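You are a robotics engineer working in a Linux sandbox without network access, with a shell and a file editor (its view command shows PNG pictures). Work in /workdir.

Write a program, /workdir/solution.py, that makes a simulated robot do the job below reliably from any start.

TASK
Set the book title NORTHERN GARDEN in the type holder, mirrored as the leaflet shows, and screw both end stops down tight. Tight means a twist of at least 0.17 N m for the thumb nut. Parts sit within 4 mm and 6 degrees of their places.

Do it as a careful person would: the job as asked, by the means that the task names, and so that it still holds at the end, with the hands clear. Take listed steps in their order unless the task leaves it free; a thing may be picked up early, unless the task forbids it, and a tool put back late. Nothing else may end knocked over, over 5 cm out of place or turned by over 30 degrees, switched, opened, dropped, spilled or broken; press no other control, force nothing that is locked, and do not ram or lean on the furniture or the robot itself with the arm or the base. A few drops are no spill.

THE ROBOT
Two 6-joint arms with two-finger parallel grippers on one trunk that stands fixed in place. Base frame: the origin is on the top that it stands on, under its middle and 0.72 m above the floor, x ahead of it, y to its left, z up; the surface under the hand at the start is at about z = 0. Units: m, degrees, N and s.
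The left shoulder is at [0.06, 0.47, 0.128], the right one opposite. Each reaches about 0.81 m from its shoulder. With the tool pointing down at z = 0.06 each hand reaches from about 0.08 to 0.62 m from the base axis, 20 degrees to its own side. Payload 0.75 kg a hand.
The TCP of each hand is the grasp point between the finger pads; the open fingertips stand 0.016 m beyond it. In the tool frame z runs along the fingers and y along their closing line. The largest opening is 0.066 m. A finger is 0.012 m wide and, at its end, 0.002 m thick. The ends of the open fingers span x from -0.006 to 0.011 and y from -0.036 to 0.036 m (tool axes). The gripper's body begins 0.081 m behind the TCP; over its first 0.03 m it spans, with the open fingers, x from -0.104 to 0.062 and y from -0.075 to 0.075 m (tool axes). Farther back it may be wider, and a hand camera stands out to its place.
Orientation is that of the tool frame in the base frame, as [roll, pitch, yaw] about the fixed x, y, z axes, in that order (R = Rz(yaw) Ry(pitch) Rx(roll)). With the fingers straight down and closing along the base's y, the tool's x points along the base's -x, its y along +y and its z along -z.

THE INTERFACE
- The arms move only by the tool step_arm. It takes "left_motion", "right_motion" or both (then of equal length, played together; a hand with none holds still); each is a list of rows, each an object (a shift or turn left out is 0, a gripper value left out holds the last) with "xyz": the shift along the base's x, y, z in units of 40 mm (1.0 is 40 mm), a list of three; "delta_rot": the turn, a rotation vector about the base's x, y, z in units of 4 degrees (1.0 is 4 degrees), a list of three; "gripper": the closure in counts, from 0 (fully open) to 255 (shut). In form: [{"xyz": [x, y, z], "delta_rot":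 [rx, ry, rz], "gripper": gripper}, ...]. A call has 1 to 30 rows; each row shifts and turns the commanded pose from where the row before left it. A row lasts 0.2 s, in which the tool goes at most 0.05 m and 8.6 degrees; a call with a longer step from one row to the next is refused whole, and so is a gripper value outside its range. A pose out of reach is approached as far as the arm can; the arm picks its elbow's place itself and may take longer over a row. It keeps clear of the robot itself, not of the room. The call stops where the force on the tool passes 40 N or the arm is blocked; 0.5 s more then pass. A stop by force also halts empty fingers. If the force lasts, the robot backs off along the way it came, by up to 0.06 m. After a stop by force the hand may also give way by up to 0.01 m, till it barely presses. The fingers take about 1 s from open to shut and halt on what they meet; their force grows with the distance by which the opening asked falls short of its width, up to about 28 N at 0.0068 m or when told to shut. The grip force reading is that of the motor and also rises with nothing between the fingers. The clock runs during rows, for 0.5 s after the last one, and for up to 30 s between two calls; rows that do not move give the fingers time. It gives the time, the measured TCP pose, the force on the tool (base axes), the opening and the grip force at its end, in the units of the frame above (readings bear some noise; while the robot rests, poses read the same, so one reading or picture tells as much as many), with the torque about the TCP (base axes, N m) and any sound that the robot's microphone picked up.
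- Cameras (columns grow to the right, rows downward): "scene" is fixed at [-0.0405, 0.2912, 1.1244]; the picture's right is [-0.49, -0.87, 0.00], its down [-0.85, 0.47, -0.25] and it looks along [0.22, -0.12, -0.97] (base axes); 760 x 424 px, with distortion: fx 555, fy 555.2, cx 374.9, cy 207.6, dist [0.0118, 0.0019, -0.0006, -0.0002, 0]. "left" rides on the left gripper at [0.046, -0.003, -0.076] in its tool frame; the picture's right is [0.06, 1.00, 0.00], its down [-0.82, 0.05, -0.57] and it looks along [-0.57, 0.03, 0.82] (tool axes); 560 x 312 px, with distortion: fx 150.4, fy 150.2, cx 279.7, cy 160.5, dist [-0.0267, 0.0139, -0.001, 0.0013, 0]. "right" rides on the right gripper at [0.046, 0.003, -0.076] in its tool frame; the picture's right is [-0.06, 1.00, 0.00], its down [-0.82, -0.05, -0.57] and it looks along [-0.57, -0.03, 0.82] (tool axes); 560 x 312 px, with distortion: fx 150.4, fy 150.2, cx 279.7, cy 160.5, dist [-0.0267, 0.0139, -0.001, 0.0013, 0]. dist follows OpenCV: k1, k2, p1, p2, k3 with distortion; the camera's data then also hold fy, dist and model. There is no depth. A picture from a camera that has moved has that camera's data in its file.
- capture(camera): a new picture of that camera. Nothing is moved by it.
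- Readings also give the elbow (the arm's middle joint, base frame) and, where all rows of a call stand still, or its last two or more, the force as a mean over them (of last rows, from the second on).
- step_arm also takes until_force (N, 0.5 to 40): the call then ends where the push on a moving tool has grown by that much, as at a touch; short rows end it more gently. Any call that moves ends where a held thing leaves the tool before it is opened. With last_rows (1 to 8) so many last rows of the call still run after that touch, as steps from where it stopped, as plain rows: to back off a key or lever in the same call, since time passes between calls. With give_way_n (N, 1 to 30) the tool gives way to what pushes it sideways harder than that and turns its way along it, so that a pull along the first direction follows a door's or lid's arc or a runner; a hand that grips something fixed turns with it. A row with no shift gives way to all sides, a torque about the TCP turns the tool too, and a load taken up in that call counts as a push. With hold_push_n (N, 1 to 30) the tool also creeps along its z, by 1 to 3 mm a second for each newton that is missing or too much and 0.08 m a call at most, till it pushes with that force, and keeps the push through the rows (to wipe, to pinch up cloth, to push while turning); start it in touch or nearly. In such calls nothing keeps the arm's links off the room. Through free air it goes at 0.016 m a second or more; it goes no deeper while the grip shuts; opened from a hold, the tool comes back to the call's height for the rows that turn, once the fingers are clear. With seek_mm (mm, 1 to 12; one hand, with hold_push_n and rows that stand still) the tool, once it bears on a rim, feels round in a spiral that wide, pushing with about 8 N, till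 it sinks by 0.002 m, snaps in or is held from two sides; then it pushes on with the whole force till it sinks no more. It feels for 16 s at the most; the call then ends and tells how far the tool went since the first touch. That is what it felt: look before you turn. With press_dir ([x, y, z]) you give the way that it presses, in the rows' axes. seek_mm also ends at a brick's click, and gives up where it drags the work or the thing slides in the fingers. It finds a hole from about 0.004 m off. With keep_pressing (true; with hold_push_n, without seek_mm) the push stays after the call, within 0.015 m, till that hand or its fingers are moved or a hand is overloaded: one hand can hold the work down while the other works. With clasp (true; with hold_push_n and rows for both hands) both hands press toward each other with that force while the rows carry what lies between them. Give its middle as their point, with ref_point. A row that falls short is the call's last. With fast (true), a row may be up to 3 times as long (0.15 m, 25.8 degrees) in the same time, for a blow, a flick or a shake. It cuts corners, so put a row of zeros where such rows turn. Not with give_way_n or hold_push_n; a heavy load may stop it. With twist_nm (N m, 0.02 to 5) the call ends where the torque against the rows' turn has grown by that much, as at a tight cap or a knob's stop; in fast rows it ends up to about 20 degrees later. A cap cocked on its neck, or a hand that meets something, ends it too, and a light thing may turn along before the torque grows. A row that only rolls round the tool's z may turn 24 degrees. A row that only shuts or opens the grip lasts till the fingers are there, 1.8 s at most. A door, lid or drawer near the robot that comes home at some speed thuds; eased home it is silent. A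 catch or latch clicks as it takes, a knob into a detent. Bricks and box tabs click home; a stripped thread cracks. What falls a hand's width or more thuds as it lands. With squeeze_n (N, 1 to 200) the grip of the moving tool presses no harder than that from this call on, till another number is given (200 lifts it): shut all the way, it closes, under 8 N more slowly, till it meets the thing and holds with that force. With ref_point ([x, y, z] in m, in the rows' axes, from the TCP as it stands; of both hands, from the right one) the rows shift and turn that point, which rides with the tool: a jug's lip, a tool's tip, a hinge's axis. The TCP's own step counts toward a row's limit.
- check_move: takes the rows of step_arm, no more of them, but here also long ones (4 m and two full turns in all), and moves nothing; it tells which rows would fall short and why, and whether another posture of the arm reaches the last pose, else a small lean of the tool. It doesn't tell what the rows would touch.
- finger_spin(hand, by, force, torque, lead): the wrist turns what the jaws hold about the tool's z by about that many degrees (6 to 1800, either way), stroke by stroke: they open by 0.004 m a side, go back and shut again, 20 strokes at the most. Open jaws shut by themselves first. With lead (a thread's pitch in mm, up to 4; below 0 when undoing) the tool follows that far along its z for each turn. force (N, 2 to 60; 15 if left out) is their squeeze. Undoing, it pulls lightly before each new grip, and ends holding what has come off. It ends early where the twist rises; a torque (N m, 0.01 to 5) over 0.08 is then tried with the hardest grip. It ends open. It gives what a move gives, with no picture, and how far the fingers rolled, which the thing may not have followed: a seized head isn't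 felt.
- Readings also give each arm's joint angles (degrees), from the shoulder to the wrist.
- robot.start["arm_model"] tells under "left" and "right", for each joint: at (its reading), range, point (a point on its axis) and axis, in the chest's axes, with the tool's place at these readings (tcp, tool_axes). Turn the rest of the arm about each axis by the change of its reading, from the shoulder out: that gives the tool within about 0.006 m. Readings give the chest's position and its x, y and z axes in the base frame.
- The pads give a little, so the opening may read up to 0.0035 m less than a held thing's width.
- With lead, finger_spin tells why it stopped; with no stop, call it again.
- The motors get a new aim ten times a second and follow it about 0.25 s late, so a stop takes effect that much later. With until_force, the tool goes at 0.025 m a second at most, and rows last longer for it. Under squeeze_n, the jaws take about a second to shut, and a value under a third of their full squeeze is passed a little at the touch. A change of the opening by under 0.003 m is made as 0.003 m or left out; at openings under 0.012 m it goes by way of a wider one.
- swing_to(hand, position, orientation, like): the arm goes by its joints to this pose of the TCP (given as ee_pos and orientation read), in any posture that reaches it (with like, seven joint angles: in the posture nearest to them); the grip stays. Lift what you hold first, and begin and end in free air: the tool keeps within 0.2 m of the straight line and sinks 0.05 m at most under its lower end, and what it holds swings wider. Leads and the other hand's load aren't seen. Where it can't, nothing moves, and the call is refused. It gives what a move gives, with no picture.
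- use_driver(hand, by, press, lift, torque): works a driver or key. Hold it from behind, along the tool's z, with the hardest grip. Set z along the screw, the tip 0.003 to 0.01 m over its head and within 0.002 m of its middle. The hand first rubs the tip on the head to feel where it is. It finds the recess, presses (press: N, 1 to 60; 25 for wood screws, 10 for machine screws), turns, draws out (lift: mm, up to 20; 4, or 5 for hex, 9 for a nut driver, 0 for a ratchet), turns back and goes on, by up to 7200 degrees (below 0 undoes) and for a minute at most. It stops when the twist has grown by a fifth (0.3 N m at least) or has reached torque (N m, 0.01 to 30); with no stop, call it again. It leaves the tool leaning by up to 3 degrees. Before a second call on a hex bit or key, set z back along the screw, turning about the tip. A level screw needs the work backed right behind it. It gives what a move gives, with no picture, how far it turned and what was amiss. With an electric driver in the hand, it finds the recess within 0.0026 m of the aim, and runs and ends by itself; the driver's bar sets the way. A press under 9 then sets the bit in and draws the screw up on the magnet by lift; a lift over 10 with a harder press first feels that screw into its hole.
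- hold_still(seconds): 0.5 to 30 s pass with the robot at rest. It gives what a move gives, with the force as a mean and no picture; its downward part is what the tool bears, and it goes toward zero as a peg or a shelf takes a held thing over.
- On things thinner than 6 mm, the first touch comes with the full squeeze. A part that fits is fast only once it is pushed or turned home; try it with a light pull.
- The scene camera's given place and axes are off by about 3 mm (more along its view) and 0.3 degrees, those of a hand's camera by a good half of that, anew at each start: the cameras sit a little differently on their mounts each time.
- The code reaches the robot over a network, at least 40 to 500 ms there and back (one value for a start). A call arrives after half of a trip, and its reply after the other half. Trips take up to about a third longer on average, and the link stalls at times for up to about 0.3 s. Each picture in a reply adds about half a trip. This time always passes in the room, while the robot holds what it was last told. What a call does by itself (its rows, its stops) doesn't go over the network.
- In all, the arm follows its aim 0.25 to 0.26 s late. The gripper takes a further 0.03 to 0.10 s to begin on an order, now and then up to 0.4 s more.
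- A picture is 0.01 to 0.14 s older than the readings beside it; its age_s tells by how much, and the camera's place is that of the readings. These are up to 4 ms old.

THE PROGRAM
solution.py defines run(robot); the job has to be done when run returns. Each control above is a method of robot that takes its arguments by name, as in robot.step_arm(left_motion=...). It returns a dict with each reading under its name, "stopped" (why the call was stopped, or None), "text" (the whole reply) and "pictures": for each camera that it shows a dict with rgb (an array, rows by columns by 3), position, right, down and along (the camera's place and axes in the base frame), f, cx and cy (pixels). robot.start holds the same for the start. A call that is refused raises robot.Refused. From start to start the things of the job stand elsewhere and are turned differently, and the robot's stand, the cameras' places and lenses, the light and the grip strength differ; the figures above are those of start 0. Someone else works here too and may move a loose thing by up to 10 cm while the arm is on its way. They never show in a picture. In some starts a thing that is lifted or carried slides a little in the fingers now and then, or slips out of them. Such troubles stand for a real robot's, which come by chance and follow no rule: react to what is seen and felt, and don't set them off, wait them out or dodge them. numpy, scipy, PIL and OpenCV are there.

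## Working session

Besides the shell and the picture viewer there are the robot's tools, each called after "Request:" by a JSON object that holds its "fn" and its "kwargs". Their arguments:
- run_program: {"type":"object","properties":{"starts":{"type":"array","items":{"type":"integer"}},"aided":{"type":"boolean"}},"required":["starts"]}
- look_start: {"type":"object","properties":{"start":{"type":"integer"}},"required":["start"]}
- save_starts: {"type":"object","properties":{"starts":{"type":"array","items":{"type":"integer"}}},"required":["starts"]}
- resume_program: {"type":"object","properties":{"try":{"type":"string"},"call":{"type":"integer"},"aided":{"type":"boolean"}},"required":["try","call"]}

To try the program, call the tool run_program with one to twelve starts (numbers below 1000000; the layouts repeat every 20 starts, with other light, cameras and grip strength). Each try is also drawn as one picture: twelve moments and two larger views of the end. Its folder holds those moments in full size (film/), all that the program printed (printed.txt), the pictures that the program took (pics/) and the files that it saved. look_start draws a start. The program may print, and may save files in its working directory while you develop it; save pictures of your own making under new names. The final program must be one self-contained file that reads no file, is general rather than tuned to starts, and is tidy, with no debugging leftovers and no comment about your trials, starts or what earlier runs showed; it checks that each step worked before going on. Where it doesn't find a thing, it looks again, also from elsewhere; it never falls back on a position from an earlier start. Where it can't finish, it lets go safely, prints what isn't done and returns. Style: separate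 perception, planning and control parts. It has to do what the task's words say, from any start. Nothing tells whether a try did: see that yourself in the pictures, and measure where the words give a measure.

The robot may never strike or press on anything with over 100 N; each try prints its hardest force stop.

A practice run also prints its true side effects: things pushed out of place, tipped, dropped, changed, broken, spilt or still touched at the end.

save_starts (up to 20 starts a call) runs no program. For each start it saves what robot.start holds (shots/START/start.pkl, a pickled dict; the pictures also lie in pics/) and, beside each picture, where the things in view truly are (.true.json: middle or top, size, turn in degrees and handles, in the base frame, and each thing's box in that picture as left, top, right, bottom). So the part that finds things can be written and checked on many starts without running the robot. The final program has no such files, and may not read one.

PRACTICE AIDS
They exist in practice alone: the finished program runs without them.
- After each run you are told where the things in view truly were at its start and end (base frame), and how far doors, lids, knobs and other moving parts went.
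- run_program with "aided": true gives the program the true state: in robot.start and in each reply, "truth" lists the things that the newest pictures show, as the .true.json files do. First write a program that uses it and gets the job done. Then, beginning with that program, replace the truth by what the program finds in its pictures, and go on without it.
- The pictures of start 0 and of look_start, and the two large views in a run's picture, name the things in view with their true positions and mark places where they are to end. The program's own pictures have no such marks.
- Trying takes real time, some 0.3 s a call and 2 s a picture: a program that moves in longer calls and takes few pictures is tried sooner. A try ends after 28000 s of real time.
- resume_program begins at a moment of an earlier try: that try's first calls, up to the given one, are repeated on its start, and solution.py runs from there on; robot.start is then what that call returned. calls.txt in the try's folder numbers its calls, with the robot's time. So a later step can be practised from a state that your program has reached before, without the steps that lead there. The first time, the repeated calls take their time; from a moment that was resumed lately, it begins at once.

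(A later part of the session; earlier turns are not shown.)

```bash
cd /workdir; cat src/d_view.py
```

```text
class View:
    """One picture of a hand's camera, and what can be measured in it."""

    BINS = 16

    def __init__(self, picture):
        self.focal = np.array([picture["f"], picture.get("fy", picture["f"])])
        self.centre = np.array([picture["cx"], picture["cy"]])
        self.distortion = np.array(picture.get("dist", np.zeros(5)), float)
        self.rgb = picture["rgb"]
        self.size = np.array(self.rgb.shape[1::-1])
        self.image = cv2.GaussianBlur(255 * (self.rgb.astype(np.float32) / 255) ** 0.7, (0, 0), 0.6)
        self.blocked = np.zeros(self.rgb.shape[:2], np.uint8)
        self.blocked[int(0.72 * self.size[1]):] = 1
        across, down = (cv2.Sobel(self.image, cv2.CV_32F, *d, scale=0.125) for d in ((1, 0), (0, 1)))
        slopes = [np.cos(a) * across + np.sin(a) * down for a in np.arange(self.BINS // 2) * 2 * np.pi / self.BINS]
        rising = [s.sum(axis=2) / 3 ** 0.5 for s in slopes]
        rising += [-r for r in rising]
        plain = [np.linalg.norm(s, axis=2) for s in slopes] * 2
        strength = np.maximum(np.array(plain + rising, np.float32), 0)
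        self.response = strength / (strength + 12)

    @staticmethod
    def given_pose(picture):
        pose = np.eye(4)
        axes = np.array([picture["right"], picture["down"], picture["along"]]).T
        pose[:3, :3], pose[:3, 3] = Rotation.from_matrix(axes).as_matrix(), 1000 * np.array(picture["position"])
        return pose

    def project(self, points):
        """Pixels of points that are given in the camera's frame."""
        k1, k2, p1, p2, k3 = self.distortion
        depth = np.maximum(points[..., 2], 1.0)
        x, y = np.clip(points[..., 0] / depth, -4, 4), np.clip(points[..., 1] / depth, -4, 4)
        r2 = x * x + y * y
        scale = 1 + r2 * (k1 + r2 * (k2 + r2 * k3))
        bent = np.stack([x * scale + 2 * p1 * x * y + p2 * (r2 + 2 * x * x),
                         y * scale + p1 * (r2 + 2 * y * y) + 2 * p2 * x * y], axis=-1)
        return self.centre + self.focal * bent

    def motion(self, relative, points):
        """How the pixels of a thing's points move with small motions in the thing's frame."""
        seen = apply(relative, points)
        pixels = self.project(seen)
        shifts = np.stack([(self.project(seen + 0.01 * relative[:3, k]) - pixels) / 0.01 for k in range(3)], axis=2)
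        return pixels, np.concatenate([shifts, np.cross(points[:, None, :], shifts)], axis=2)

    def block(self, points):
        hull = cv2.convexHull(np.clip(self.project(points), -3000, 3000).astype(np.int32))
        cv2.fillConvexPoly(self.blocked, hull, 1)
        cv2.polylines(self.blocked, [hull], True, 1, 5)

    def inside(self, pixels, margin=4):
        return ((pixels > margin) & (pixels < self.size - 1 - margin)).all(axis=-1)

    def clear(self, pixels):
        column, row = (np.clip(pixels[..., k], 0, self.size[k] - 1).astype(int) for k in (0, 1))
        return self.inside(pixels) & (self.blocked[row, column] == 0)

    def sample(self, pixels, image=None):
        pixels = pixels.astype(np.float32)
        return cv2.remap(self.image if image is None else image, pixels[..., 0], pixels[..., 1], cv2.INTER_CUBIC,
                         borderMode=cv2.BORDER_REPLICATE)

    def edge_score(self, pixels, normals, polarity, weights):
        """The mean strength of edges at sets of pixels (sets x points x 2)."""
        angle = np.arctan2(normals[:, 1], normals[:, 0]) + np.pi * (polarity > 0)
        channel = np.round(angle * self.BINS / (2 * np.pi)).astype(int) % self.BINS + self.BINS * (polarity != 0)
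        column, row = (np.clip(pixels[..., k] + 0.5, 0, self.size[k] - 1).astype(int) for k in (0, 1))
        return self.response[channel, row, column] @ (weights / weights.sum())

    def find_edges(self, pixels, normals, polarity, reach):
        """The likeliest edge on each normal within reach: where it is, and how clear."""
        offsets = np.arange(-reach - 1, reach + 1.01, 0.5)
        line = pixels[:, None] + offsets[None, :, None] * normals[:, None]
        side = 0.8 * normals[:, None, ::-1] * [1, -1]
        profile = (self.sample(line - side) + self.sample(line) + self.sample(line + side)) / 3
        slope = profile[:, 2:] - profile[:, :-2]
        strength = np.where(polarity[:, None] == 0, np.linalg.norm(slope, axis=2),
                            -polarity[:, None] * slope.sum(axis=2) / 3 ** 0.5)
        before, at, after = strength[:, :-2], strength[:, 1:-1], strength[:, 2:]
        merit = np.where((at >= before) & (at > after), np.minimum(at, 30), 0) * np.exp(-(offsets[2:-2] / reach) ** 2)
        rows, best = np.arange(len(pixels)), merit.argmax(axis=1)
        before, at, after = before[rows, best], at[rows, best], after[rows, best]
        offset = offsets[2:-2][best] + np.clip(0.25 * (before - after) / np.minimum(before - 2 * at + after, -1e-6), -0.5, 0.5)
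        return pixels + offset[:, None] * normals, np.clip((at - 2.5) / 7, 0, 1) * (merit.max(axis=1) > 0)


def hidden(eye, points, boxes):
    """Which points lie behind or within any of the boxes."""
    rays = (points - eye)[:, None, :]
    rays = np.where(np.abs(rays) < 1e-9, 1e-9, rays)
    one, other = (boxes[:, 0] + 0.02 - eye) / rays, (boxes[:, 1] - 0.02 - eye) / rays
    enter, leave = np.minimum(one, other).max(axis=2), np.maximum(one, other).min(axis=2)
    return ((np.minimum(leave, 1) - np.maximum(enter, 0)) * np.linalg.norm(rays, axis=2) > 0.4).any(axis=1)


class Sighting:
    """The edges of one shape, matched in one picture. Poses are in the camera's frame."""

    def __init__(self, view, shape, relative, others=()):
        self.view, self.shape, self.relative, self.quality = view, shape, relative, 0.0
        seen = apply(relative, shape.points)
        pixels = view.project(seen)
        keep = np.flatnonzero((view.inside(pixels) if shape.name == "finger" else view.clear(pixels))
                              & (seen[:, 2] > 25) & (np.linalg.norm(seen, axis=1) < 420))
        for other, pose in [(shape, relative), *others]:
            if len(keep) and len(other.boxes):
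                back = inverse(pose)
                keep = keep[~hidden(back[:3, 3], apply(back, seen[keep]), other.boxes)]
        outline = pixels[keep[shape.telling[keep]]]
        if shape.helping and len(outline):
            gaps = np.linalg.norm(pixels[keep, None] - outline, axis=2).min(axis=1)
            keep = keep[shape.telling[keep] | (shape.polarity[keep] != 0) | (gaps > 2.5)]
        self.points, self.tangents, self.polarity = shape.points[keep], shape.tangents[keep], shape.polarity[keep]
        self.weights = np.minimum(np.linalg.norm(view.project(apply(relative, self.points + self.tangents))
                                                 - pixels[keep], axis=1) / 1.5, 1.5)
        self.telling = shape.telling[keep]
        self.share = self.telling.sum() / shape.telling.sum()
        self.grain = np.linalg.norm(relative[:3, 3]) ** 2 / max(relative[2, 3], 1.0) / view.focal[0]
        self.usable = self.weights @ self.telling > 12
        eye = inverse(relative)[:3, 3]
        self.plain = self.share > 0.5 and self.grain < 1.8 and np.hypot(*eye[:2]) < eye[2] - shape.height

    def layout(self):
        pixels, motion = self.view.motion(self.relative, self.points)
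        along = np.einsum("nij,nj->ni", motion[:, :, :3], self.tangents)
        along /= np.linalg.norm(along, axis=1)[:, None] + 1e-9
        return pixels, along[:, ::-1] * [-1, 1], motion

    def search(self, spread):
        """Moves to the best place along the three motions that are least certain in the picture."""
        few = slice(None, None, len(self.points) // 160 + 1)
        pixels, normals, motion = (part[few] for part in self.layout())
        values, vectors = np.linalg.eigh(spread)
        root = vectors * np.sqrt(np.maximum(values, 0))
        _, sizes, turns = np.linalg.svd((motion @ root).reshape(-1, 6) / np.sqrt(len(pixels)), full_matrices=False)
        grids = []
        for size, most in zip(sizes[:3], (16, 16, 6)):
            count = int(min(most, np.ceil(3 * size / 0.9)))
            grids.append(np.linspace(-3, 3, 2 * count + 1) if size > 0.2 else np.zeros(1))
        trials = np.array(np.meshgrid(*grids)).reshape(3, -1).T
        changes = trials @ (root @ turns[:3].T).T
        shifted = pixels + (changes @ motion.reshape(-1, 6).T).reshape(len(trials), -1, 2).astype(np.float32)
        scores = self.view.edge_score(shifted, normals, self.polarity[few], self.weights[few] + 1e-6)
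        best = np.argmax(scores * (1 - 0.012 * (trials ** 2).sum(axis=1)))
        self.relative = self.relative @ step(changes[best])
        return scores[best]

    def refine(self, spread, reaches=(3.0, 2.0, 1.5, 1.5)):
        total = np.zeros(6)
        for reach in reaches:
            pixels, self.normals, _ = self.layout()
            self.found, clarity = self.view.find_edges(pixels, self.normals, self.polarity, reach)
            for _ in range(2):
                misses = self.misses(self.relative)[0]
                if self.shape.name in LETTERS or self.shape.name == SPACER:
                    misses = self.discount_swell(misses, self.weights * clarity * (np.abs(misses) < 2))
                self.trust = self.weights * clarity / (1 + (3 * misses / reach) ** 2) ** 2
                self.trust /= 0.2 ** 2 * (1 + self.trust.sum() / self.shape.weight)
                stiffness, pull, _ = self.equations(self.relative)
                change = np.linalg.solve(np.eye(6) + spread @ stiffness, spread @ (pull + stiffness @ total)) - total
                self.relative, total = self.relative @ step(change), total + change
        self.fits = clarity * np.exp(-(self.misses(self.relative)[0] / 0.8) ** 2)
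        weights = self.weights * self.telling
        mean = np.average(self.fits, weights=weights)
        directed = weights * (self.tangents[:, :2] ** 2).T / (self.tangents ** 2).sum(axis=1)
        self.quality = ((directed @ self.fits + 4 * mean) / (directed.sum(axis=1) + 4)).min()
        self.cost = self.equations(self.relative)[2]
        return self

    def discount_swell(self, misses, weights):
        """Blur makes a bright face look wider or narrower; that says nothing about its place."""
        outline = (self.telling | (self.polarity != 0)).astype(float)
        design = np.c_[outline, self.normals]
        weighted = design.T * weights * outline
        swell = np.linalg.solve(weighted @ design + 3 * np.eye(3), weighted @ misses)[0] * outline
        self.found = self.found + swell[:, None] * self.normals
        return misses - swell

    def misses(self, relative):
        pixels, motion = self.view.motion(relative, self.points)
        return ((pixels - self.found) * self.normals).sum(axis=1), np.einsum("ni,nij->nj", self.normals, motion)

    def equations(self, relative):
        misses, slopes = self.misses(relative)
        return slopes.T @ (slopes * self.trust[:, None]), -slopes.T @ (self.trust * misses), self.trust @ misses ** 2


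def spreads(*sigmas):
    """A covariance from three lengths and three angles in degrees."""
    return np.diag((np.array(sigmas) * [1, 1, 1, DEG, DEG, DEG]) ** 2)


class GlyphReader:
    """Tells which letter a face shows, and how it is turned, by correlation."""

    HALF, TURNS, SHIFT = 13, 48, 4

    def __init__(self):
        self.kinds, faces, masks = [], [], []
        size = 2 * self.HALF + 1
        for shape in LETTERS.values():
            body = shape.boxes[0][:, :2] * 0.97
            outline = [np.array([body[0], (body[1, 0], body[0, 1]), body[1], (body[0, 0], body[1, 1])])]
            for yaw in np.arange(self.TURNS) * 2 * np.pi / self.TURNS:
                drawn = []
                for loops in (shape.loops, outline):
                    fine = np.zeros((size * 4, size * 4), np.float32)
                    turned = [(loop @ frame(yaw=yaw)[:2, :2].T + self.HALF + 0.375) * 64 for loop in loops]
                    cv2.fillPoly(fine, [np.round(t).astype(np.int32) for t in turned], 1.0, shift=4)
                    drawn.append(cv2.resize(fine, (size, size), interpolation=cv2.INTER_AREA))
                faces.append([cv2.GaussianBlur(drawn[0], (0, 0), blur).ravel() for blur in (0.7, 1.5)])
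                masks.append(drawn[1].ravel())
                self.kinds.append((shape.name, yaw))
        self.masks = np.array(masks) / np.sum(masks, axis=1)[:, None]
        faces = np.array(faces).transpose(1, 0, 2)
        faces -= (faces * self.masks).sum(axis=2, keepdims=True)
        self.faces = faces * self.masks / np.sqrt((faces ** 2 * self.masks).sum(axis=2, keepdims=True))

    def read(self, view, camera, place):
        """The letter near a place: its name, pose, correlation and lead over the next best."""
        offsets = np.arange(-self.HALF - self.SHIFT, self.HALF + self.SHIFT + 1.0)
        x, y = np.meshgrid(offsets, offsets)
        patch = view.sample(view.project(apply(inverse(camera), np.stack([x, y, 0 * x], axis=2) + place))).mean(axis=2)
        size = 2 * self.HALF + 1
        windows = np.lib.stride_tricks.sliding_window_view(patch, (size, size)).reshape(-1, size * size)
        contrast = np.sqrt(np.maximum(windows ** 2 @ self.masks.T - (windows @ self.masks.T) ** 2, 15.0 ** 2))
        scores = np.max([windows @ faces.T for faces in self.faces], axis=0) / contrast
        window, kind = np.unravel_index(scores.argmax(), scores.shape)
        ranks = np.sort(scores.max(axis=0).reshape(len(LETTERS), -1).max(axis=1))
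        row, column = np.array(divmod(window, 2 * self.SHIFT + 1)) - self.SHIFT
        name, yaw = self.kinds[kind]
        return name, frame(place[0] + column, place[1] + row, place[2] - LETTER_HEIGHT, yaw), ranks[-1], ranks[-1] - ranks[-2]


class Finder:
    """Proposes things that stand on the tray in one picture."""

    def __init__(self, view, camera, reader):
        self.view, self.camera, self.back, self.reader = view, camera, inverse(camera), reader

    def top_view(self, z, known=None):
        """The picture as a map of the plane at height z, one pixel to the mm."""
        eye = self.camera[:3, 3]
        offsets = np.arange(-1.0, 1.0, 1 / (1.15 * (eye[2] - z)))[:, None] * 1.15 * (eye[2] - z)
        x, y = np.broadcast_arrays(eye[0] + offsets.T, eye[1] + offsets)
        places = np.stack([x, y, np.full(x.shape, z)], axis=2)
        pixels = self.view.project(apply(self.back, places))
        valid = self.view.clear(pixels) & (np.hypot(offsets, offsets.T) < 1.15 * (eye[2] - z))
        if known is not None:
            valid &= self.view.sample(pixels, known) == 0
        return places, self.view.sample(pixels), valid

    def holders(self):
        """Sightings of the holder at the poses that would fit a pair of red dots."""
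        lever = adjoint(frame(DOT_X, DOT_Y))
        spread = lever @ spreads(2, 2, 10, 2.5, 2.5, 3.5) @ lever.T
        places, colours, valid = self.top_view(TRAY + BASE_TOP)
        redness = cv2.GaussianBlur(colours[..., 0] - colours[..., 1:].max(axis=2), (0, 0), 1.5)
        redness -= cv2.morphologyEx(redness, cv2.MORPH_OPEN, np.ones((15, 15)))
        valid &= colours[..., 0] > 1.25 * colours[..., 1:].max(axis=2)
        dots = places[(redness == cv2.dilate(redness, np.ones((9, 9)))) & (redness > 20) & valid][:30]
        for one, other in itertools.permutations(dots, 2):
            if abs(np.linalg.norm(one - other) - DOT_PITCH) < 3:
                pose = frame(*(one + other)[:2] / 2, TRAY, np.arctan2(*(one - other)[1::-1]) - np.pi / 2)
                yield self.attempt(SHAPES["holder"], pose @ frame(-DOT_X, -DOT_Y), spread)

    def attempt(self, shape, pose, spread):
        """The sighting of a shape that is supposed to be near a pose."""
        sighting = Sighting(self.view, shape, self.back @ pose)
        for scale in (1.0, 0.3):
            if sighting.usable:
                sighting.search(spread * scale)
                sighting = Sighting(self.view, shape, sighting.relative)
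        return sighting.refine(spread) if sighting.usable else sighting

    def parts(self, known):
        """Sightings of small parts, outside the known area of the picture."""
        places, colours, valid = self.top_view(TRAY + 19, known)
        if valid.sum() < 500:
            return
        greenness = colours[..., 1] - np.maximum(colours[..., 0], colours[..., 2])
        oddness = cv2.GaussianBlur(colours.max(axis=2) - 2 * greenness, (0, 0), 4)
        oddness -= cv2.morphologyEx(oddness, cv2.MORPH_OPEN, cv2.getStructuringElement(cv2.MORPH_ELLIPSE, (37, 37)))
        peaks = (oddness == cv2.dilate(oddness, np.ones((19, 19)))) & (oddness > 20) & valid
        eye = self.camera[:3, 3]
        for _, row, column in sorted(zip(-oddness[peaks], *np.nonzero(peaks)))[:40]:
            ray = places[row, column] - eye
            red, _, blue = colours[max(row - 3, 0):row + 4, max(column - 3, 0):column + 4].mean(axis=(0, 1))
            found = []
            if blue < 1.35 * red:
                place = eye + ray * (TRAY + LETTER_HEIGHT - eye[2]) / ray[2]
                name, pose, score, _ = self.reader.read(self.view, self.camera, place)
                if score > 0.65:
                    name, pose, score, _ = self.reader.read(self.view, self.camera, apply(pose, (0, 0, LETTER_HEIGHT)))
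                found = self.confirmed(LETTERS[name], pose) if score > 0.8 else []
            if not found:
                for name in (SPACER, "nut") if blue < 1.35 * red else ("stop",):
                    found += self.confirmed(SHAPES[name], self.best_turn(SHAPES[name], ray))
            yield from found

    def confirmed(self, shape, pose):
        """The sighting of a proposed part, in a list that is empty if edges or colours speak against it."""
        sighting = self.attempt(shape, pose, spreads(1, 1, 1, 1, 1, 3))
        pose = self.camera @ sighting.relative
        whole = sighting.share > (0.45 if shape.name == "stop" else 0.9)
        sure = whole and sighting.quality > (0.5 if shape.name == "stop" else 0.7)
        return [sighting] if sure and (shape.name in LETTERS or self.right_colour(shape, pose) > 0.75) and self.on_tray(pose) else []

    def best_turn(self, shape, ray):
        eye = self.camera[:3, 3]
        middle = np.mean(shape.face, axis=0)
        place = eye + ray * (TRAY + middle[2] - eye[2]) / ray[2]
        yaws = {"stop": np.arange(0, 360, 12), SPACER: np.arange(0, 180, 10), "nut": [0]}[shape.name]
        slack = 6.0 if shape.name == "stop" else 2.0
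        best = (-1.0, frame(*place[:2], TRAY))
        for yaw in yaws:
            trial = Sighting(self.view, shape, self.back @ frame(*place, yaw * DEG) @ frame(*-middle))
            if trial.usable:
                score = trial.search(spreads(slack, slack, 0, 0, 0, 0))
                pose = self.camera @ trial.relative
                score *= 0.3 + self.right_colour(shape, pose)
                best = max(best, (score, pose), key=lambda b: b[0])
        return best[1]

    def on_tray(self, pose):
        """Whether much of the ground round a place is green."""
        ring = [(24 * np.cos(t), 24 * np.sin(t), 0) for t in np.arange(16) * np.pi / 8]
        pixels = self.view.project(apply(self.back @ pose, ring))
        red, green, blue = self.view.sample(pixels[None])[0].T
        return np.mean(((green > 1.06 * red) & (2 * green > 1.08 * (red + blue)))[self.view.clear(pixels)].tolist() or 0) > 0.35

    def right_colour(self, shape, pose):
        """The share of a part's face that has the part's colour."""
        colours = self.view.sample(self.view.project(apply(self.back @ pose, shape.face))[None])[0] + 1
        red, green, blue = colours.T
        if shape.name == "stop":
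            return np.mean((blue > 1.45 * red) & (blue > 1.15 * green))
        level = np.median(green)
        return np.mean((np.abs(green / level - 1) < 0.13) & (np.abs(2 * green / (red + blue) - 1) < 0.07)
                       & (np.abs(blue / red - 1) < 0.2) & (level > 70))


class Hunt:
    """Finds a fallen part in any posture, from its colour and its edges in several pictures.

    A scene is a list of the shapes and poses of the things that are known.
    """

    QUARTER_TURNS = Rotation.create_group("O").as_matrix().round()

    def __init__(self, name):
        self.shape, self.pictures, self.random = FALLEN[name], [], np.random.default_rng(0)
        octants = self.shape.middle + 300 * np.array(list(itertools.product((-1, 1), repeat=3)))
        self.facing = np.array([~hidden(eye, self.shape.points, self.shape.boxes) for eye in octants])

    @staticmethod
    def material(shape):
        return "brass" if shape.upright.name in LETTERS else "blue" if shape.upright.name == "stop" else "steel"

    def add(self, view, camera, scene):
        """Takes in a picture, with a map from -1 to 1 of how much each pixel looks like the part."""
        red, green, blue = view.image.transpose(2, 0, 1)
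        total, material = red + green + blue + 30, self.material(self.shape)
        if material == "brass":
            tint = np.maximum(((np.minimum(red, 1.3 * green) - blue) / total - 0.1) / 0.08, np.minimum((total - 690) / 60, 0.3))
        elif material == "blue":
            tint = ((blue - np.maximum(red, 0.85 * green)) / total - 0.07) / 0.04
        else:
            tint = np.minimum(2 - (np.abs(2 * green - red - blue) + 0.5 * np.abs(red - blue)) / total / 0.03, (total - 280) / 100)
        known, back = np.zeros_like(view.blocked), inverse(camera)
        areas = [(box, pose, 1) for shape, pose in scene if self.material(shape) == material
                 for box in shape.boxes[shape.name == "holder":]]
        areas += [(np.c_[shape.boxes[0, :, :2], [shape.height] * 2], pose, 0) for shape, pose in scene if shape.name in LETTERS]
        for box, pose, value in areas:
            corners = apply(back @ pose, list(itertools.product(*box.T)))
            if corners[:, 2].min() > 10:
                pixels = np.round(np.clip(view.project(corners), -3000, 3000)).astype(np.int32)
                cv2.fillConvexPoly(known, cv2.convexHull(pixels), value)
        view.response = view.response[:View.BINS // 2].copy()
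        self.pictures.append((view, camera, np.clip(tint, -1, 1 - known)))

    def places(self, centre, reach, scene):
        """Where something of the part's colour and size lies on what is known, the likeliest first."""
        offsets = np.arange(-reach - 30, reach + 30.1, 2)
        places = np.stack(np.broadcast_arrays(centre[0] + offsets, centre[1] + offsets[:, None], TRAY + 11), axis=2)
        for shape, pose in scene:
            own = apply(inverse(pose), places)[..., :2]
            for low, high in shape.boxes if shape is shape.upright else ():
                above = ((own > low[:2] - 2) & (own < high[:2] + 2)).all(axis=2)
                places[above, 2] = np.maximum(places[above, 2], pose[2, 3] + high[2] + 11)
        total, count = np.zeros((2, *places.shape[:2]), np.float32)
        for view, camera, tint in self.pictures:
            pixels = view.project(apply(inverse(camera), places))
            valid = view.clear(pixels) & (np.linalg.norm(places[..., :2] - camera[:2, 3], axis=2) < 1.3 * camera[2, 3])
            total += valid * np.maximum(view.sample(pixels, tint), 0)
            count += valid
        blobs = cv2.GaussianBlur(total / np.maximum(count, 1.3), (0, 0), 2.5)
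        blobs -= cv2.morphologyEx(blobs, cv2.MORPH_OPEN, cv2.getStructuringElement(cv2.MORPH_ELLIPSE, (23, 23)))
        distance = np.hypot(offsets, offsets[:, None]) / reach
        peaks = (blobs == cv2.dilate(blobs, np.ones((13, 13)))) & (blobs > 0.22) & (distance < 1)
        return places[peaks][np.argsort((0.3 * distance - blobs)[peaks])]

    def near(self, place):
        """The pictures that show a place best."""
        pictures = [(view, camera, tint) for view, camera, tint in self.pictures
                    if view.clear(view.project(apply(inverse(camera), place)))]
        return sorted(pictures, key=lambda picture: np.linalg.norm(picture[1][:3, 3] - place))[:7]

    def score(self, turns, middles, pictures):
        """For each of many poses, how strong the edges are and how right the colour is."""
        shape, sums = self.shape, np.zeros((4, len(turns)))
        points, tangents, body = (part @ turns.transpose(0, 2, 1) for part in
                                  (shape.points - shape.middle, shape.tangents, shape.body - shape.middle))
        for view, camera, tint in pictures:
            back = inverse(camera)
            octant = (np.einsum("ni,nij->nj", camera[:3, 3] - middles, turns) > 0) @ [4, 2, 1]
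            pixels = view.project(apply(back, points + middles[:, None]))
            along = tangents @ view.motion(back, middles[:1])[1][0, :, :3].T
            weights = self.facing[octant] * view.clear(pixels) * np.linalg.norm(along, axis=2)
            channel = np.round(np.arctan2(along[..., 0], -along[..., 1]) * View.BINS / (2 * np.pi)).astype(int) % len(view.response)
            column, row = (np.clip(pixels[..., k] + 0.5, 0, view.size[k] - 1).astype(int) for k in (0, 1))
            pixels = view.project(apply(back, body + middles[:, None]))
            clear = view.clear(pixels)
            sums += [(view.response[channel, row, column] * weights).sum(axis=1), weights.sum(axis=1),
                     (view.sample(pixels, tint) * clear).sum(axis=1), clear.sum(axis=1)]
        return np.array([sums[0] / (sums[1] + 10), sums[2] / (sums[3] + 3)])

    def fit(self, place):
        """The pose near a place that suits the pictures best, by a random search; and its two scores."""
        pictures, random = self.near(place), self.random

        def merit():
            return [1, 0.35] @ self.score(turns, middles, pictures)

        level = Rotation.from_euler("z", random.uniform(0, 2 * np.pi, (1200, 1))).as_matrix() @ np.tile(self.QUARTER_TURNS, (50, 1, 1))
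        turns = np.r_[level, Rotation.from_quat(random.normal(size=(1200, 4))).as_matrix()]
        middles = place + random.normal(0, 0.07 * np.ptp(self.shape.body, axis=0).max() + 2, (len(turns), 3))
        merits = merit()
        for size, count in zip(np.geomspace(2.5, 0.3, 14), np.geomspace(48, 3, 14).astype(int)):
            best = np.argsort(-merits)[:count]
            changes = random.normal(0, size, (2, count, 24, 3)) * (random.random((2, count, 24, 3)) < 0.6)
            changes[:, :, 0] = 0
            turns = Rotation.from_rotvec(changes[0].reshape(-1, 3) * 3.5 * DEG).as_matrix() @ turns[best].repeat(24, axis=0)
            middles = (middles[best, None] + changes[1]).reshape(-1, 3)
            merits = merit()
            best = merits.reshape(count, 24).argmax(axis=1) + 24 * np.arange(count)
            turns, middles, merits = turns[best], middles[best], merits[best]
        best = merits.argmax()
        return self.pose(turns[best], middles[best]), *self.score(turns[best, None], middles[best, None], pictures)[:, 0]

    def pose(self, turn, middle):
        pose = frame(*middle - turn @ self.shape.middle)
        pose[:3, :3] = turn
        return pose

    def likeness(self, letter, pose, pictures):
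        """How much the face of a letter in that pose looks like its glyph; middling if it is hidden."""
        drawn = cv2.fillPoly(np.zeros((120, 120), np.float32), [np.round(4 * loop + 60).astype(np.int32) for loop in letter.loops], 1.0)
        grid = np.array(list(itertools.product(np.arange(-9, 9.1), np.arange(1.5 - letter.width / 2, letter.width / 2 - 1.4))))
        strokes = cv2.GaussianBlur(drawn, (0, 0), 4)[tuple((4 * grid + 60).astype(int).T[::-1])]
        strokes = (strokes - strokes.mean()) / strokes.std()
        face = apply(pose, np.c_[grid, np.full(len(grid), LETTER_HEIGHT - 0.5)])
        total, weight = 0.034 - 0.002 * abs(pose[2, 2]), 0.1
        for view, camera, _ in pictures:
            ray = camera[:3, 3] - face.mean(axis=0)
            squareness, pixels = ray @ pose[:3, 2] / np.linalg.norm(ray), view.project(apply(inverse(camera), face))
            if squareness > 0.3 and view.clear(pixels).all():
                greys = view.sample(pixels + np.array(list(itertools.product((-1, 0, 1), repeat=2)))[:, None]).mean(axis=2)
                share = (squareness * 150 / np.linalg.norm(ray)) ** 2
                total += share * (greys @ strokes / len(grid) / np.maximum(greys.std(axis=1), 15)).max()
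                weight += share
        return total / weight

    def read(self, pose, names):
        """Which of the letters a block is, and its pose with the face where the glyph is.

        The top is also compared with all other letters, for the block may be a standing one.
        """
        middle = apply(pose, self.shape.middle)
        pictures, turns = self.near(middle), pose[:3, :3] @ self.QUARTER_TURNS
        edges = self.score(turns, np.tile(middle, (len(turns), 1)), pictures)[0]
        options = [(self.likeness(LETTERS[name], self.pose(turn, middle), pictures) - 0.25 * max(turn[2, 2], 0) + 0.5 * edge,
                    name, self.pose(turn, middle))
                   for turn, edge in zip(turns, edges) for name in (LETTERS if turn[2, 2] > 0.9 else names)]
        trace("   faces", *(f"{o[0]:.2f}{o[1]}{np.round(o[2][:3, 2], 1)}" for o in sorted(options, key=lambda o: -o[0])[:9:2]))
        return max(options, key=lambda option: option[0])[1:]
```

```bash
cd /workdir; cat src/e_world.py src/f_plan.py
```

```text
def room(scene, points):
    """The distance from each point to the nearest thing of a scene."""
    nearest = np.full(np.shape(points)[:-1], np.inf)
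    for shape, pose in scene:
        own = apply(inverse(pose), points)
        for low, high in shape.boxes:
            nearest = np.minimum(nearest, np.linalg.norm(own - np.clip(own, low, high), axis=-1))
    return nearest


class Thing:
    """A part with its pose in its parent: the room (None), the holder or a hand."""

    def __init__(self, shape):
        self.shape, self.name = shape, shape.name
        self.parent, self.anchor, self.slot = None, np.eye(4), None
        self.seen, self.missed, self.sharpest = 1, 0, np.inf


class Hand:
    """What is known of one arm: its readings, and where its errors sit in the filter."""

    # Joint offsets, sag of shoulder and elbow, the foot's place, a drift, the camera's mount.
    ERRORS = np.r_[[2.0 * DEG] * 6, [1.0 * DEG] * 2, [3.0] * 3, [0.5] * 3, [0.15 * DEG] * 3, [2.0] * 3, [0.2 * DEG] * 3]
    DRIFT, MOUNT = slice(11, 17), slice(17, 23)

    def __init__(self, start, side, first):
        self.side, self.chain = side, Chain(start, side)
        self.slot = slice(first, first + len(self.ERRORS))
        self.mount = inverse(read_pose(start, side)) @ View.given_pose(start["pictures"][side])
        self.fingers = [Thing(finger_shape(sign)) for sign in (1, -1)]
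        self.last_look, self.knows_holder = None, False
        self.note(start)

    def note(self, reply):
        self.read = read_pose(reply, self.side)
        joints = np.radians(reply[self.side + "_joint angles"])[Chain.USED]
        exact = self.chain.solve(self.read, joints)
        self.joints = joints if exact is None else exact
        self.opening = 1000 * reply[self.side + "_grip_width"]
        self.force = np.array(reply[self.side + "_ft_force"])
        self.torque = np.array(reply[self.side + "_ft_torque"])


class World:
    """A Kalman filter over the arms' errors and the poses of all things seen so far."""

    VAGUE = 6.0    # a thing whose place is less certain than this could be taken for another

    def __init__(self, start):
        self.hands = {side: Hand(start, side, k * len(Hand.ERRORS)) for k, side in enumerate(SIDES)}
        self.state = np.zeros(2 * len(Hand.ERRORS))
        self.spread = np.diag(np.r_[Hand.ERRORS, Hand.ERRORS] ** 2)
        self.things, self.holder, self.reader = [], None, GlyphReader()
        self.ground = []    # places at which parts were seen standing
        self.lost = []      # names and last poses of parts that have gone missing

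    # ------------------------------------------------------------------ poses

    def tool(self, hand, joints):
        """Where the tool truly is at these read joints, and its motion for each joint."""
        errors = self.state[hand.slot]
        joints = joints + errors[:6]
        joints[1:3] += errors[6:8] * self.levers(hand, joints)
        pose, motions = hand.chain.forward(joints)
        shift = frame(*errors[8:11])
        return shift @ pose @ step(errors[Hand.DRIFT]), adjoint(shift) @ motions

    @staticmethod
    def levers(hand, joints):
        pose, motions = hand.chain.forward(joints)
        return (adjoint(frame(*-pose[:3, 3])) @ motions)[2, 1:3] / 400 + [1.0, 0.7]

    def located(self, item):
        """The pose of a hand or thing, and its motion about the origin for each state entry."""
        slopes = np.zeros((6, len(self.state)))
        if item is None:
            return np.eye(4), slopes
        if isinstance(item, Hand):
            pose, motions = self.tool(item, item.joints)
            slopes[:, item.slot][:, :17] = np.c_[motions, motions[:, 1:3] * self.levers(item, item.joints),
                                                 np.eye(6)[:, :3], adjoint(pose)]
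            return pose, slopes
        pose, slopes = self.located(item.parent)
        return self.attached(pose @ item.anchor, slopes, item.slot)

    def attached(self, pose, slopes, slot):
        if slot is not None:
            slopes = slopes.copy()
            slopes[:, slot] += adjoint(pose)
            pose = pose @ step(self.state[slot])
        return pose, slopes

    def camera(self, hand):
        pose, slopes = self.located(hand)
        first = hand.slot.start
        return self.attached(pose @ hand.mount, slopes, slice(first + Hand.MOUNT.start, first + Hand.MOUNT.stop))

    def pose(self, item, within=None):
        return inverse(self.located(within)[0]) @ self.located(item)[0]

    def relative(self, camera, thing):
        """A thing's pose in the camera's frame, and its motion in its own axes."""
        pose, slopes = self.located(thing)
        return inverse(camera[0]) @ pose, adjoint(inverse(pose)) @ (slopes - camera[1])

    def doubt(self, camera, thing):
        """How uncertain a thing's place is, as seen from the camera."""
        slopes = self.relative(camera, thing)[1][:2]
        return np.sqrt(np.linalg.eigvalsh(slopes @ self.spread @ slopes.T)[-1])

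    def scene(self, without=None):
        """The shapes and poses of the things that are not in a hand."""
        return [(t.shape, self.pose(t)) for t in self.things if t is not without and not isinstance(t.parent, Hand)]

    # ------------------------------------------------------------------ bookkeeping

    def put(self, thing, parent, anchor, spread):
        """Enters a thing, or says anew where it is in its parent."""
        if thing.slot is None:
            thing.slot = slice(len(self.state), len(self.state) + 6)
            self.state, self.spread = np.pad(self.state, (0, 6)), np.pad(self.spread, (0, 6))
        if thing not in self.things:
            self.things.append(thing)
        thing.parent, thing.anchor, thing.missed = parent, anchor, 0
        self.state[thing.slot] = self.spread[thing.slot, :] = self.spread[:, thing.slot] = 0
        self.spread[thing.slot, thing.slot] = spread
        return thing

    def turn(self, thing, angle):
        """Counts a symmetric part as turned by an angle under which it looks the same."""
        change = adjoint(frame(yaw=-angle))
        thing.anchor = thing.anchor @ frame(yaw=angle)
        self.state[thing.slot] = change @ self.state[thing.slot]
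        self.spread[thing.slot, :] = change @ self.spread[thing.slot, :]
        self.spread[:, thing.slot] = self.spread[:, thing.slot] @ change.T

    def loosen(self, thing, spread):
        self.spread[thing.slot, thing.slot] += spread

    def forget(self, thing):
        if thing.seen > 1:
            self.lost.append((thing.shape.upright.name, self.pose(thing)))
        keep = np.r_[:thing.slot.start, thing.slot.stop:len(self.state)]
        self.state, self.spread = self.state[keep], self.spread[np.ix_(keep, keep)]
        self.things.remove(thing)
        for other in self.things:
            if other.slot.start > thing.slot.start:
                other.slot = slice(other.slot.start - 6, other.slot.stop - 6)
        thing.slot = None

    def loose(self, name=None):
        """The parts that stand on the tray."""
        return [t for t in self.things if t.parent is None and t is not self.holder and name in (None, t.name)]

    def fallen(self):
        return [t for t in self.loose() if t.shape is not t.shape.upright]

    def found(self, name, pose):
        """Strikes the nearest missing part of that name off the list; tells whether there was one."""
        entries = [k for k, (missing, _) in enumerate(self.lost) if missing == name]
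        if entries:
            del self.lost[min(entries, key=lambda k: np.linalg.norm((self.lost[k][1] - pose)[:3, 3]))]
        return bool(entries)

    def held(self, hand):
        return next((t for t in self.things if t.parent is hand), None)

    def age(self, hand):
        """The arm's drift is renewed with the way it has come since it last looked."""
        if hand.last_look is not None:
            way = difference(hand.read, hand.last_look)
            kept = np.exp(-(np.linalg.norm(way[:3]) + 100 * np.linalg.norm(way[3:]) + 3) / 150)
            entries = np.arange(hand.slot.start, hand.slot.stop)[Hand.DRIFT]
            self.state[entries] *= kept
            self.spread[entries, :] *= kept
            self.spread[:, entries] *= kept
            self.spread[entries, entries] += (1 - kept ** 2) * Hand.ERRORS[Hand.DRIFT] ** 2
        hand.last_look = hand.read

    # ------------------------------------------------------------------ looking

    def observe(self, hand, picture, discover=False):
        """Takes in a picture; gives the sightings of all things that were in view."""
        exact = hand.chain.solve(View.given_pose(picture) @ inverse(hand.mount), hand.joints)
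        if exact is not None:
            hand.joints, hand.read = exact, hand.chain.forward(exact)[0]
        self.age(hand)
        view = self.view = View(picture)
        for finger, sign in zip(hand.fingers, (1, -1)):
            finger.parent, finger.anchor = hand, frame(y=sign * hand.opening / 2)
            view.block(apply(self.relative(self.camera(hand), finger)[0], finger.shape.hull))
        for thing in self.things:
            if thing.parent is None:
                self.loosen(thing, spreads(0.03, 0.03, 0, 0, 0, 0.02))
        if not hand.knows_holder or self.holder.missed:
            self.spot_holder(hand, view)
        sightings = self.match(hand, view, self.things + ([] if self.held(hand) else hand.fingers))
        self.update(hand, {t: s for t, s in sightings.items() if self.good(s)})
        again = self.match(hand, view, [t for t in self.things if not self.good(sightings.get(t))], wide=True)
        self.update(hand, {t: s for t, s in again.items() if self.good(s)})
        sightings.update(again)
        for thing, sighting in sightings.items():
            if self.good(sighting):
                thing.seen, thing.missed = thing.seen + 1, 0
            elif sighting.plain and sighting.quality < 0.75 * self.least(thing):
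                thing.missed += 1
        for thing in self.loose():
            if thing.missed >= min(thing.seen, 2):
                self.forget(thing)
                discover = True
            elif thing.name in LETTERS and self.good(sightings.get(thing)):
                self.read_again(hand, thing, sightings[thing])
        if discover:
            sightings.update(self.discover(hand, view))
        return sightings

    @staticmethod
    def least(thing):
        return 0.3 if thing.name.startswith("fallen") else {"holder": 0.42, "stop": 0.42}.get(thing.name, 0.53)

    def good(self, sighting):
        return sighting is not None and sighting.quality > self.least(sighting.shape)

    def match(self, hand, view, things, wide=False):
        camera = self.camera(hand)
        places = {t: self.relative(camera, t) for t in self.things + hand.fingers}
        sightings = {}
        for thing in things:
            relative, slopes = places[thing]
            if self.doubt(camera, thing) > self.VAGUE:
                continue
            near = [(t.shape, places[t][0]) for t in self.things if t is not thing and
                    (self.holder in (t, thing) or t.parent is hand or np.linalg.norm((places[t][0] - relative)[:3, 3]) < 75)]
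            sighting = Sighting(view, thing.shape, relative, near)
            if not sighting.usable or (thing is not self.holder and sighting.share < 0.3):
                continue
            spread = slopes @ self.spread @ slopes.T + spreads(0.25, 0.25, 0.1, 0.1, 0.1, 0.2)
            if wide:
                spread += self.upset(thing)
            sighting.search(spread)
            sighting = Sighting(view, thing.shape, sighting.relative, [
                (shape, sighting.relative @ inverse(relative) @ pose) for shape, pose in near if not wide] or near)
            if sighting.usable:
                sightings[thing] = sighting.refine(2 * spread)
        return sightings

    def upset(self, thing):
        """How far a thing may have shifted unnoticed."""
        if isinstance(thing.parent, Hand):
            return spreads(0.3, 2, 2, 6, 0.5, 0.5)
        if thing.parent is not None:
            return spreads(0.3, 1.5, 0, 0, 0, 1)
        return spreads(4, 4, 0, 0, 0, 2) if thing is self.holder else spreads(2.5, 2.5, 0, 0, 0, 5)

    def update(self, hand, sightings):
        """An iterated Kalman step; a thing that disagrees with the rest is taken to have shifted."""
        prior, doubted = self.state.copy(), set()
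        while sightings:
            self.state = prior.copy()
            for _ in range(3):
                camera = self.camera(hand)
                stiffness, pull, strain = np.zeros_like(self.spread), np.zeros_like(prior), {}
                for thing, sighting in sightings.items():
                    relative, slopes = self.relative(camera, thing)
                    own_stiffness, own_pull, cost = sighting.equations(relative)
                    stiffness += slopes.T @ own_stiffness @ slopes
                    pull += slopes.T @ own_pull
                    if thing.slot is not None and thing not in doubted:
                        own = self.spread[thing.slot, thing.slot] + spreads(*[0.15] * 6)
                        change = (self.state - prior)[thing.slot]
                        strain[thing] = cost - sighting.cost + change @ np.linalg.solve(own, change)
                posterior = np.linalg.solve(np.eye(len(prior)) + self.spread @ stiffness, self.spread)
                self.state = prior + posterior @ (pull + stiffness @ (self.state - prior))
            worst = max(strain, key=strain.get, default=None)
            if worst is None or strain[worst] < 60:
                self.spread = (posterior + posterior.T) / 2
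                return
            doubted.add(worst)
            self.loosen(worst, self.upset(worst))

    def read_again(self, hand, thing, sighting):
        """Checks a letter's name whenever it is seen better than before."""
        if sighting.share > 0.9 and sighting.grain < 0.85 * thing.sharpest:
            thing.sharpest = sighting.grain
            place = apply(self.pose(thing), (0, 0, LETTER_HEIGHT))
            name, pose, score, _ = self.reader.read(sighting.view, self.camera(hand)[0], place)
            turn = wrap(heading(pose) - heading(self.pose(thing)), np.pi if name in "HNO" else 2 * np.pi)
            if score > 0.8 and (name != thing.name or abs(turn) > 30 * DEG):
                thing.shape, thing.name = LETTERS[name], name
                self.put(thing, None, pose, spreads(1.5, 1.5, 0, 0, 0, 5))

    def spot_holder(self, hand, view):
        """Looks for the holder anywhere in the picture, by way of its dots."""
        finder = Finder(view, self.camera(hand)[0], self.reader)
        best = max((s for s in finder.holders() if s.quality > 0.5 and s.share > 0.25), key=lambda s: s.quality, default=None)
        if best is not None:
            if self.holder is None or self.holder.missed:
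                self.holder = self.enter(self.holder or Thing(SHAPES["holder"]), finder.camera @ best.relative)
            self.update(hand, {self.holder: best})
            hand.knows_holder = True

    def discover(self, hand, view):
        """Enters the parts in the picture that are not known yet."""
        camera = self.camera(hand)[0]
        finder, found = Finder(view, camera, self.reader), {}
        doubts = {thing: self.doubt(self.camera(hand), thing) for thing in self.loose()}
        known = np.zeros_like(view.blocked)
        for thing in self.things:
            corners = apply(inverse(camera) @ self.pose(thing), thing.shape.corners)
            if corners[:, 2].max() > 25:
                cv2.fillConvexPoly(known, cv2.convexHull(np.clip(view.project(corners), -3000, 3000).astype(np.int32)), 1)
        for sighting in sorted(finder.parts(known), key=lambda s: -s.quality):
            shape, pose = sighting.shape, camera @ sighting.relative
            twin = any(thing.name == shape.name and np.linalg.norm((self.pose(thing) - pose)[:2, 3]) < 3 * doubt
                       for thing, doubt in doubts.items())
            if not twin and room(self.scene(), apply(pose, shape.boxes.mean(axis=1))).min() > 5:
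                thing = self.enter(Thing(shape), pose)
                found[thing] = sighting
                if self.found(shape.name, pose):
                    thing.seen = 2
                else:
                    self.ground.append(pose[:2, 3])
        self.update(hand, found)
        return found

    def enter(self, thing, pose):
        return self.put(thing, None, frame(*pose[:2, 3], TRAY, heading(pose)), spreads(30, 30, 0, 0, 0, 15))


# ============================================================================ planning

ROWS = {1: "NORTHERN", -1: SPACER + "GARDEN"[::-1] + SPACER}   # far and near row, each from its closed end
TRAVEL = 112.0        # height of the TCP at which a held part clears everything
GRIP_DEPTH = 8.5
STROKE = 100.0        # degrees; the fingers stay clear of the stop's upright
TWIST = 0.28          # N m as read, which holds some friction of the wrist
ROW_NAMES = {1: "far", -1: "near"}
SYMMETRIC = "HNO" + SPACER


def viewpoints(side, sweep):
    """Poses from which a hand's camera covers its half of the table; each sweep has other ones."""
    sign = 1 if side == "left" else -1
    x, y, z = ((0, 0, 120), (-25, 60, 100), (20, -45, 105))[sweep % 3]
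    grid = [(240, 70), (300, 40), (360, 50), (360, 280), (300, 280), (240, 280), (180, 280), (180, 110)]
    return [pointing_down(x + along, sign * (y + across), z) for along, across in grid]


def parking(side):
    return pointing_down(250, 330 if side == "left" else -330, 200)


def slots():
    """Row, place in the row, name and distance from the closed end of each sort, in order."""
    for row, names in ROWS.items():
        ends = np.cumsum([SHAPES[name].width for name in names])
        for index, name in enumerate(names):
            yield row, index, name, ends[index] - SHAPES[name].width / 2


def seat(row, distance):
    """The pose in the holder of a sort whose middle is that far from the row's closed end."""
    return frame(row * ROW_OFFSET, row * (distance - ROW_END), ROW_FLOOR)


def stud(row, height):
    """A pose on a row's stud, turned as its end stop must be."""
    return frame(row * ROW_OFFSET, row * STUD_OFFSET, height, 0 if row > 0 else np.pi)


def grasp(shape, yaw, row):
    """The tool's pose on a part that is meant for a row."""
    if shape.name == "nut":
        return pointing_down(0, 0, NUT_HEIGHT - 8 + FINGER_TIP, yaw)
    along, tips = (-14.0, 2.0) if shape.name == "stop" else (2.0 * row, shape.height - GRIP_DEPTH)
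    return pointing_down(0, along, tips + FINGER_TIP, yaw) @ frame(-PAD_MIDDLE)


def spare_turn(shape, pose, goal):
    """The turn under which a standing part looks the same and faces most like its goal."""
    turn = wrap(heading(goal) - heading(pose))
    return turn if shape.name == "nut" else np.pi * (shape.name in SYMMETRIC and abs(turn) > 90 * DEG)


def widest_opening(scene, tool, grip):
    """How far the jaws can open at a grasp without meeting another thing; 0 if there is no room."""
    return next((min(grip + extra, 66) for extra in (16, 11, 6) if room(scene, apply(tool, finger_bulk(grip + extra))).min() > 2), 0)


def pitched(degrees):
    """The tool's turn about its closing line that lowers the camera's side."""
    return tipped(0, -degrees)


def stations(place, azimuth, close):
    """Tool poses from which the camera sees a place from one side, the best first."""
    for turn, (pitch, radius, height) in itertools.product((0, 20, -20, 40, -40), ((22, 35, 42), (22, 35, 58), (0, 65, 68))
                                                           if close else ((0, 45, 85),)):
        way = azimuth + turn * DEG
        yield pointing_down(*place + (radius * np.cos(way), radius * np.sin(way), height), way + np.pi) @ pitched(pitch)


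class Space:
    """Where there is room for the hand and for a part, with that part taken out of the scene."""

    PITCHES = (-32, 42)   # beyond these the hand's body comes too near the tray

    def __init__(self, world, thing=None):
        self.scene, self.hull = world.scene(thing), cv2.convexHull(np.array(world.ground, np.float32))
        self.fixed = [entry for entry in self.scene if entry[0].name == "holder"]
        self.shape = thing.shape.upright if thing else None

    def outreach(self, tool):
        """How far the hand stands out, low down, beyond the parts, where other things may be."""
        corners = apply(tool, list(itertools.product((-104, 62), (-75, 75), (-81, -130))))
        return max(0, *(-cv2.pointPolygonTest(self.hull, (x, y), True) - 25 - 0.7 * z for x, y, z in corners))

    def holds_hand(self, tool, opening):
        points = apply(tool, hand_bulk(opening))
        return points[:, 2].min() > TRAY + 15 and room(self.scene, points).min() > 10

    def places(self, spacing):
        """Places on the tray, among the parts that were seen there, with plenty of room for the part."""
        left, top, width, height = cv2.boundingRect(self.hull)
        places = np.array([(x, y, TRAY + 4) for x in range(left, left + width, spacing) for y in range(top, top + height, spacing)
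                           if cv2.pointPolygonTest(self.hull, (x, y), False) >= 0])
        return places[room(self.scene, places) > np.linalg.norm(np.ptp(self.shape.corners, axis=0)[:2]) / 2 + 14, :2]

    def rest(self, hold):
        """The best posture in which the part can be let go from a hold: its rank, the lean, and the tool's pitches."""
        options = [(9, 0, 0, 0)]
        for rank, axis in self.shape.rests:
            x, _, z = -axis @ hold[:3, :3]
            level = np.arctan2(x, z) / DEG
            pitch = np.clip(level, *self.PITCHES)
            lean = np.arccos(min(x * np.sin(pitch * DEG) + z * np.cos(pitch * DEG), 1)) / DEG
            if lean < self.shape.lean:
                options.append((rank, lean, pitch, level))
        return min(options)

    def stand(self, hold, pitch, place, yaw):
        """The pose of the held part when it touches the tray at a place."""
        pose = pointing_down(0, 0, 0, yaw) @ pitched(pitch) @ inverse(hold)
        return frame(*place - apply(pose, self.shape.middle)[:2], TRAY - apply(pose, self.shape.corners)[:, 2].min()) @ pose

    def pinches(self, pose, worst=2):
        """The holds on the part in a pose from which it can be set down at that rank or better.

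        Each comes with its cost, its width and the opening for it, the cheapest first.
        """
        floor, options = min(apply(pose, self.shape.corners)[:, 2].min(), TRAY), []
        for (middle, axis, grip), sign, pitch, depth in itertools.product(
                self.shape.handles, (1, -1), (0, -14, 14, -25, 28, *self.PITCHES), (2, -3)):
            across = sign * pose[:3, :3] @ axis
            if abs(across[2]) > 0.6:
                continue
            tool, ahead = frame(*apply(pose, middle)), np.cross(Z, across) / np.hypot(*across[:2])
            tool[:3, :3] = np.c_[ahead, across, np.cross(ahead, across)]
            tool = tool @ pitched(pitch) @ frame(-PAD_MIDDLE, 0, depth - FINGER_TIP)
            hold, fingers = inverse(pose) @ tool, apply(tool, finger_bulk(grip + 7))
            rank, lean, last_pitch, _ = self.rest(hold)
            if (rank > worst or fingers[:, 2].min() < floor + 1.5 or room(self.fixed + [(self.shape, pose)], fingers).min() < 1
                    or not self.holds_hand(tool, grip + 16)):
                continue
            opening = widest_opening(self.scene, tool, grip)
            cost = (300 * rank + 2 * lean + 0.8 * abs(pitch) + 0.3 * abs(last_pitch) + 0.5 * max(pitch, 0) - 5 * depth
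                    + 100 * abs(across[2]) + 8 * self.outreach(tool) + (5 * (grip + 16 - opening) if opening else 700))
            options.append((cost, hold, grip, opening or grip + 7))
        return sorted(options, key=lambda option: option[0])
```

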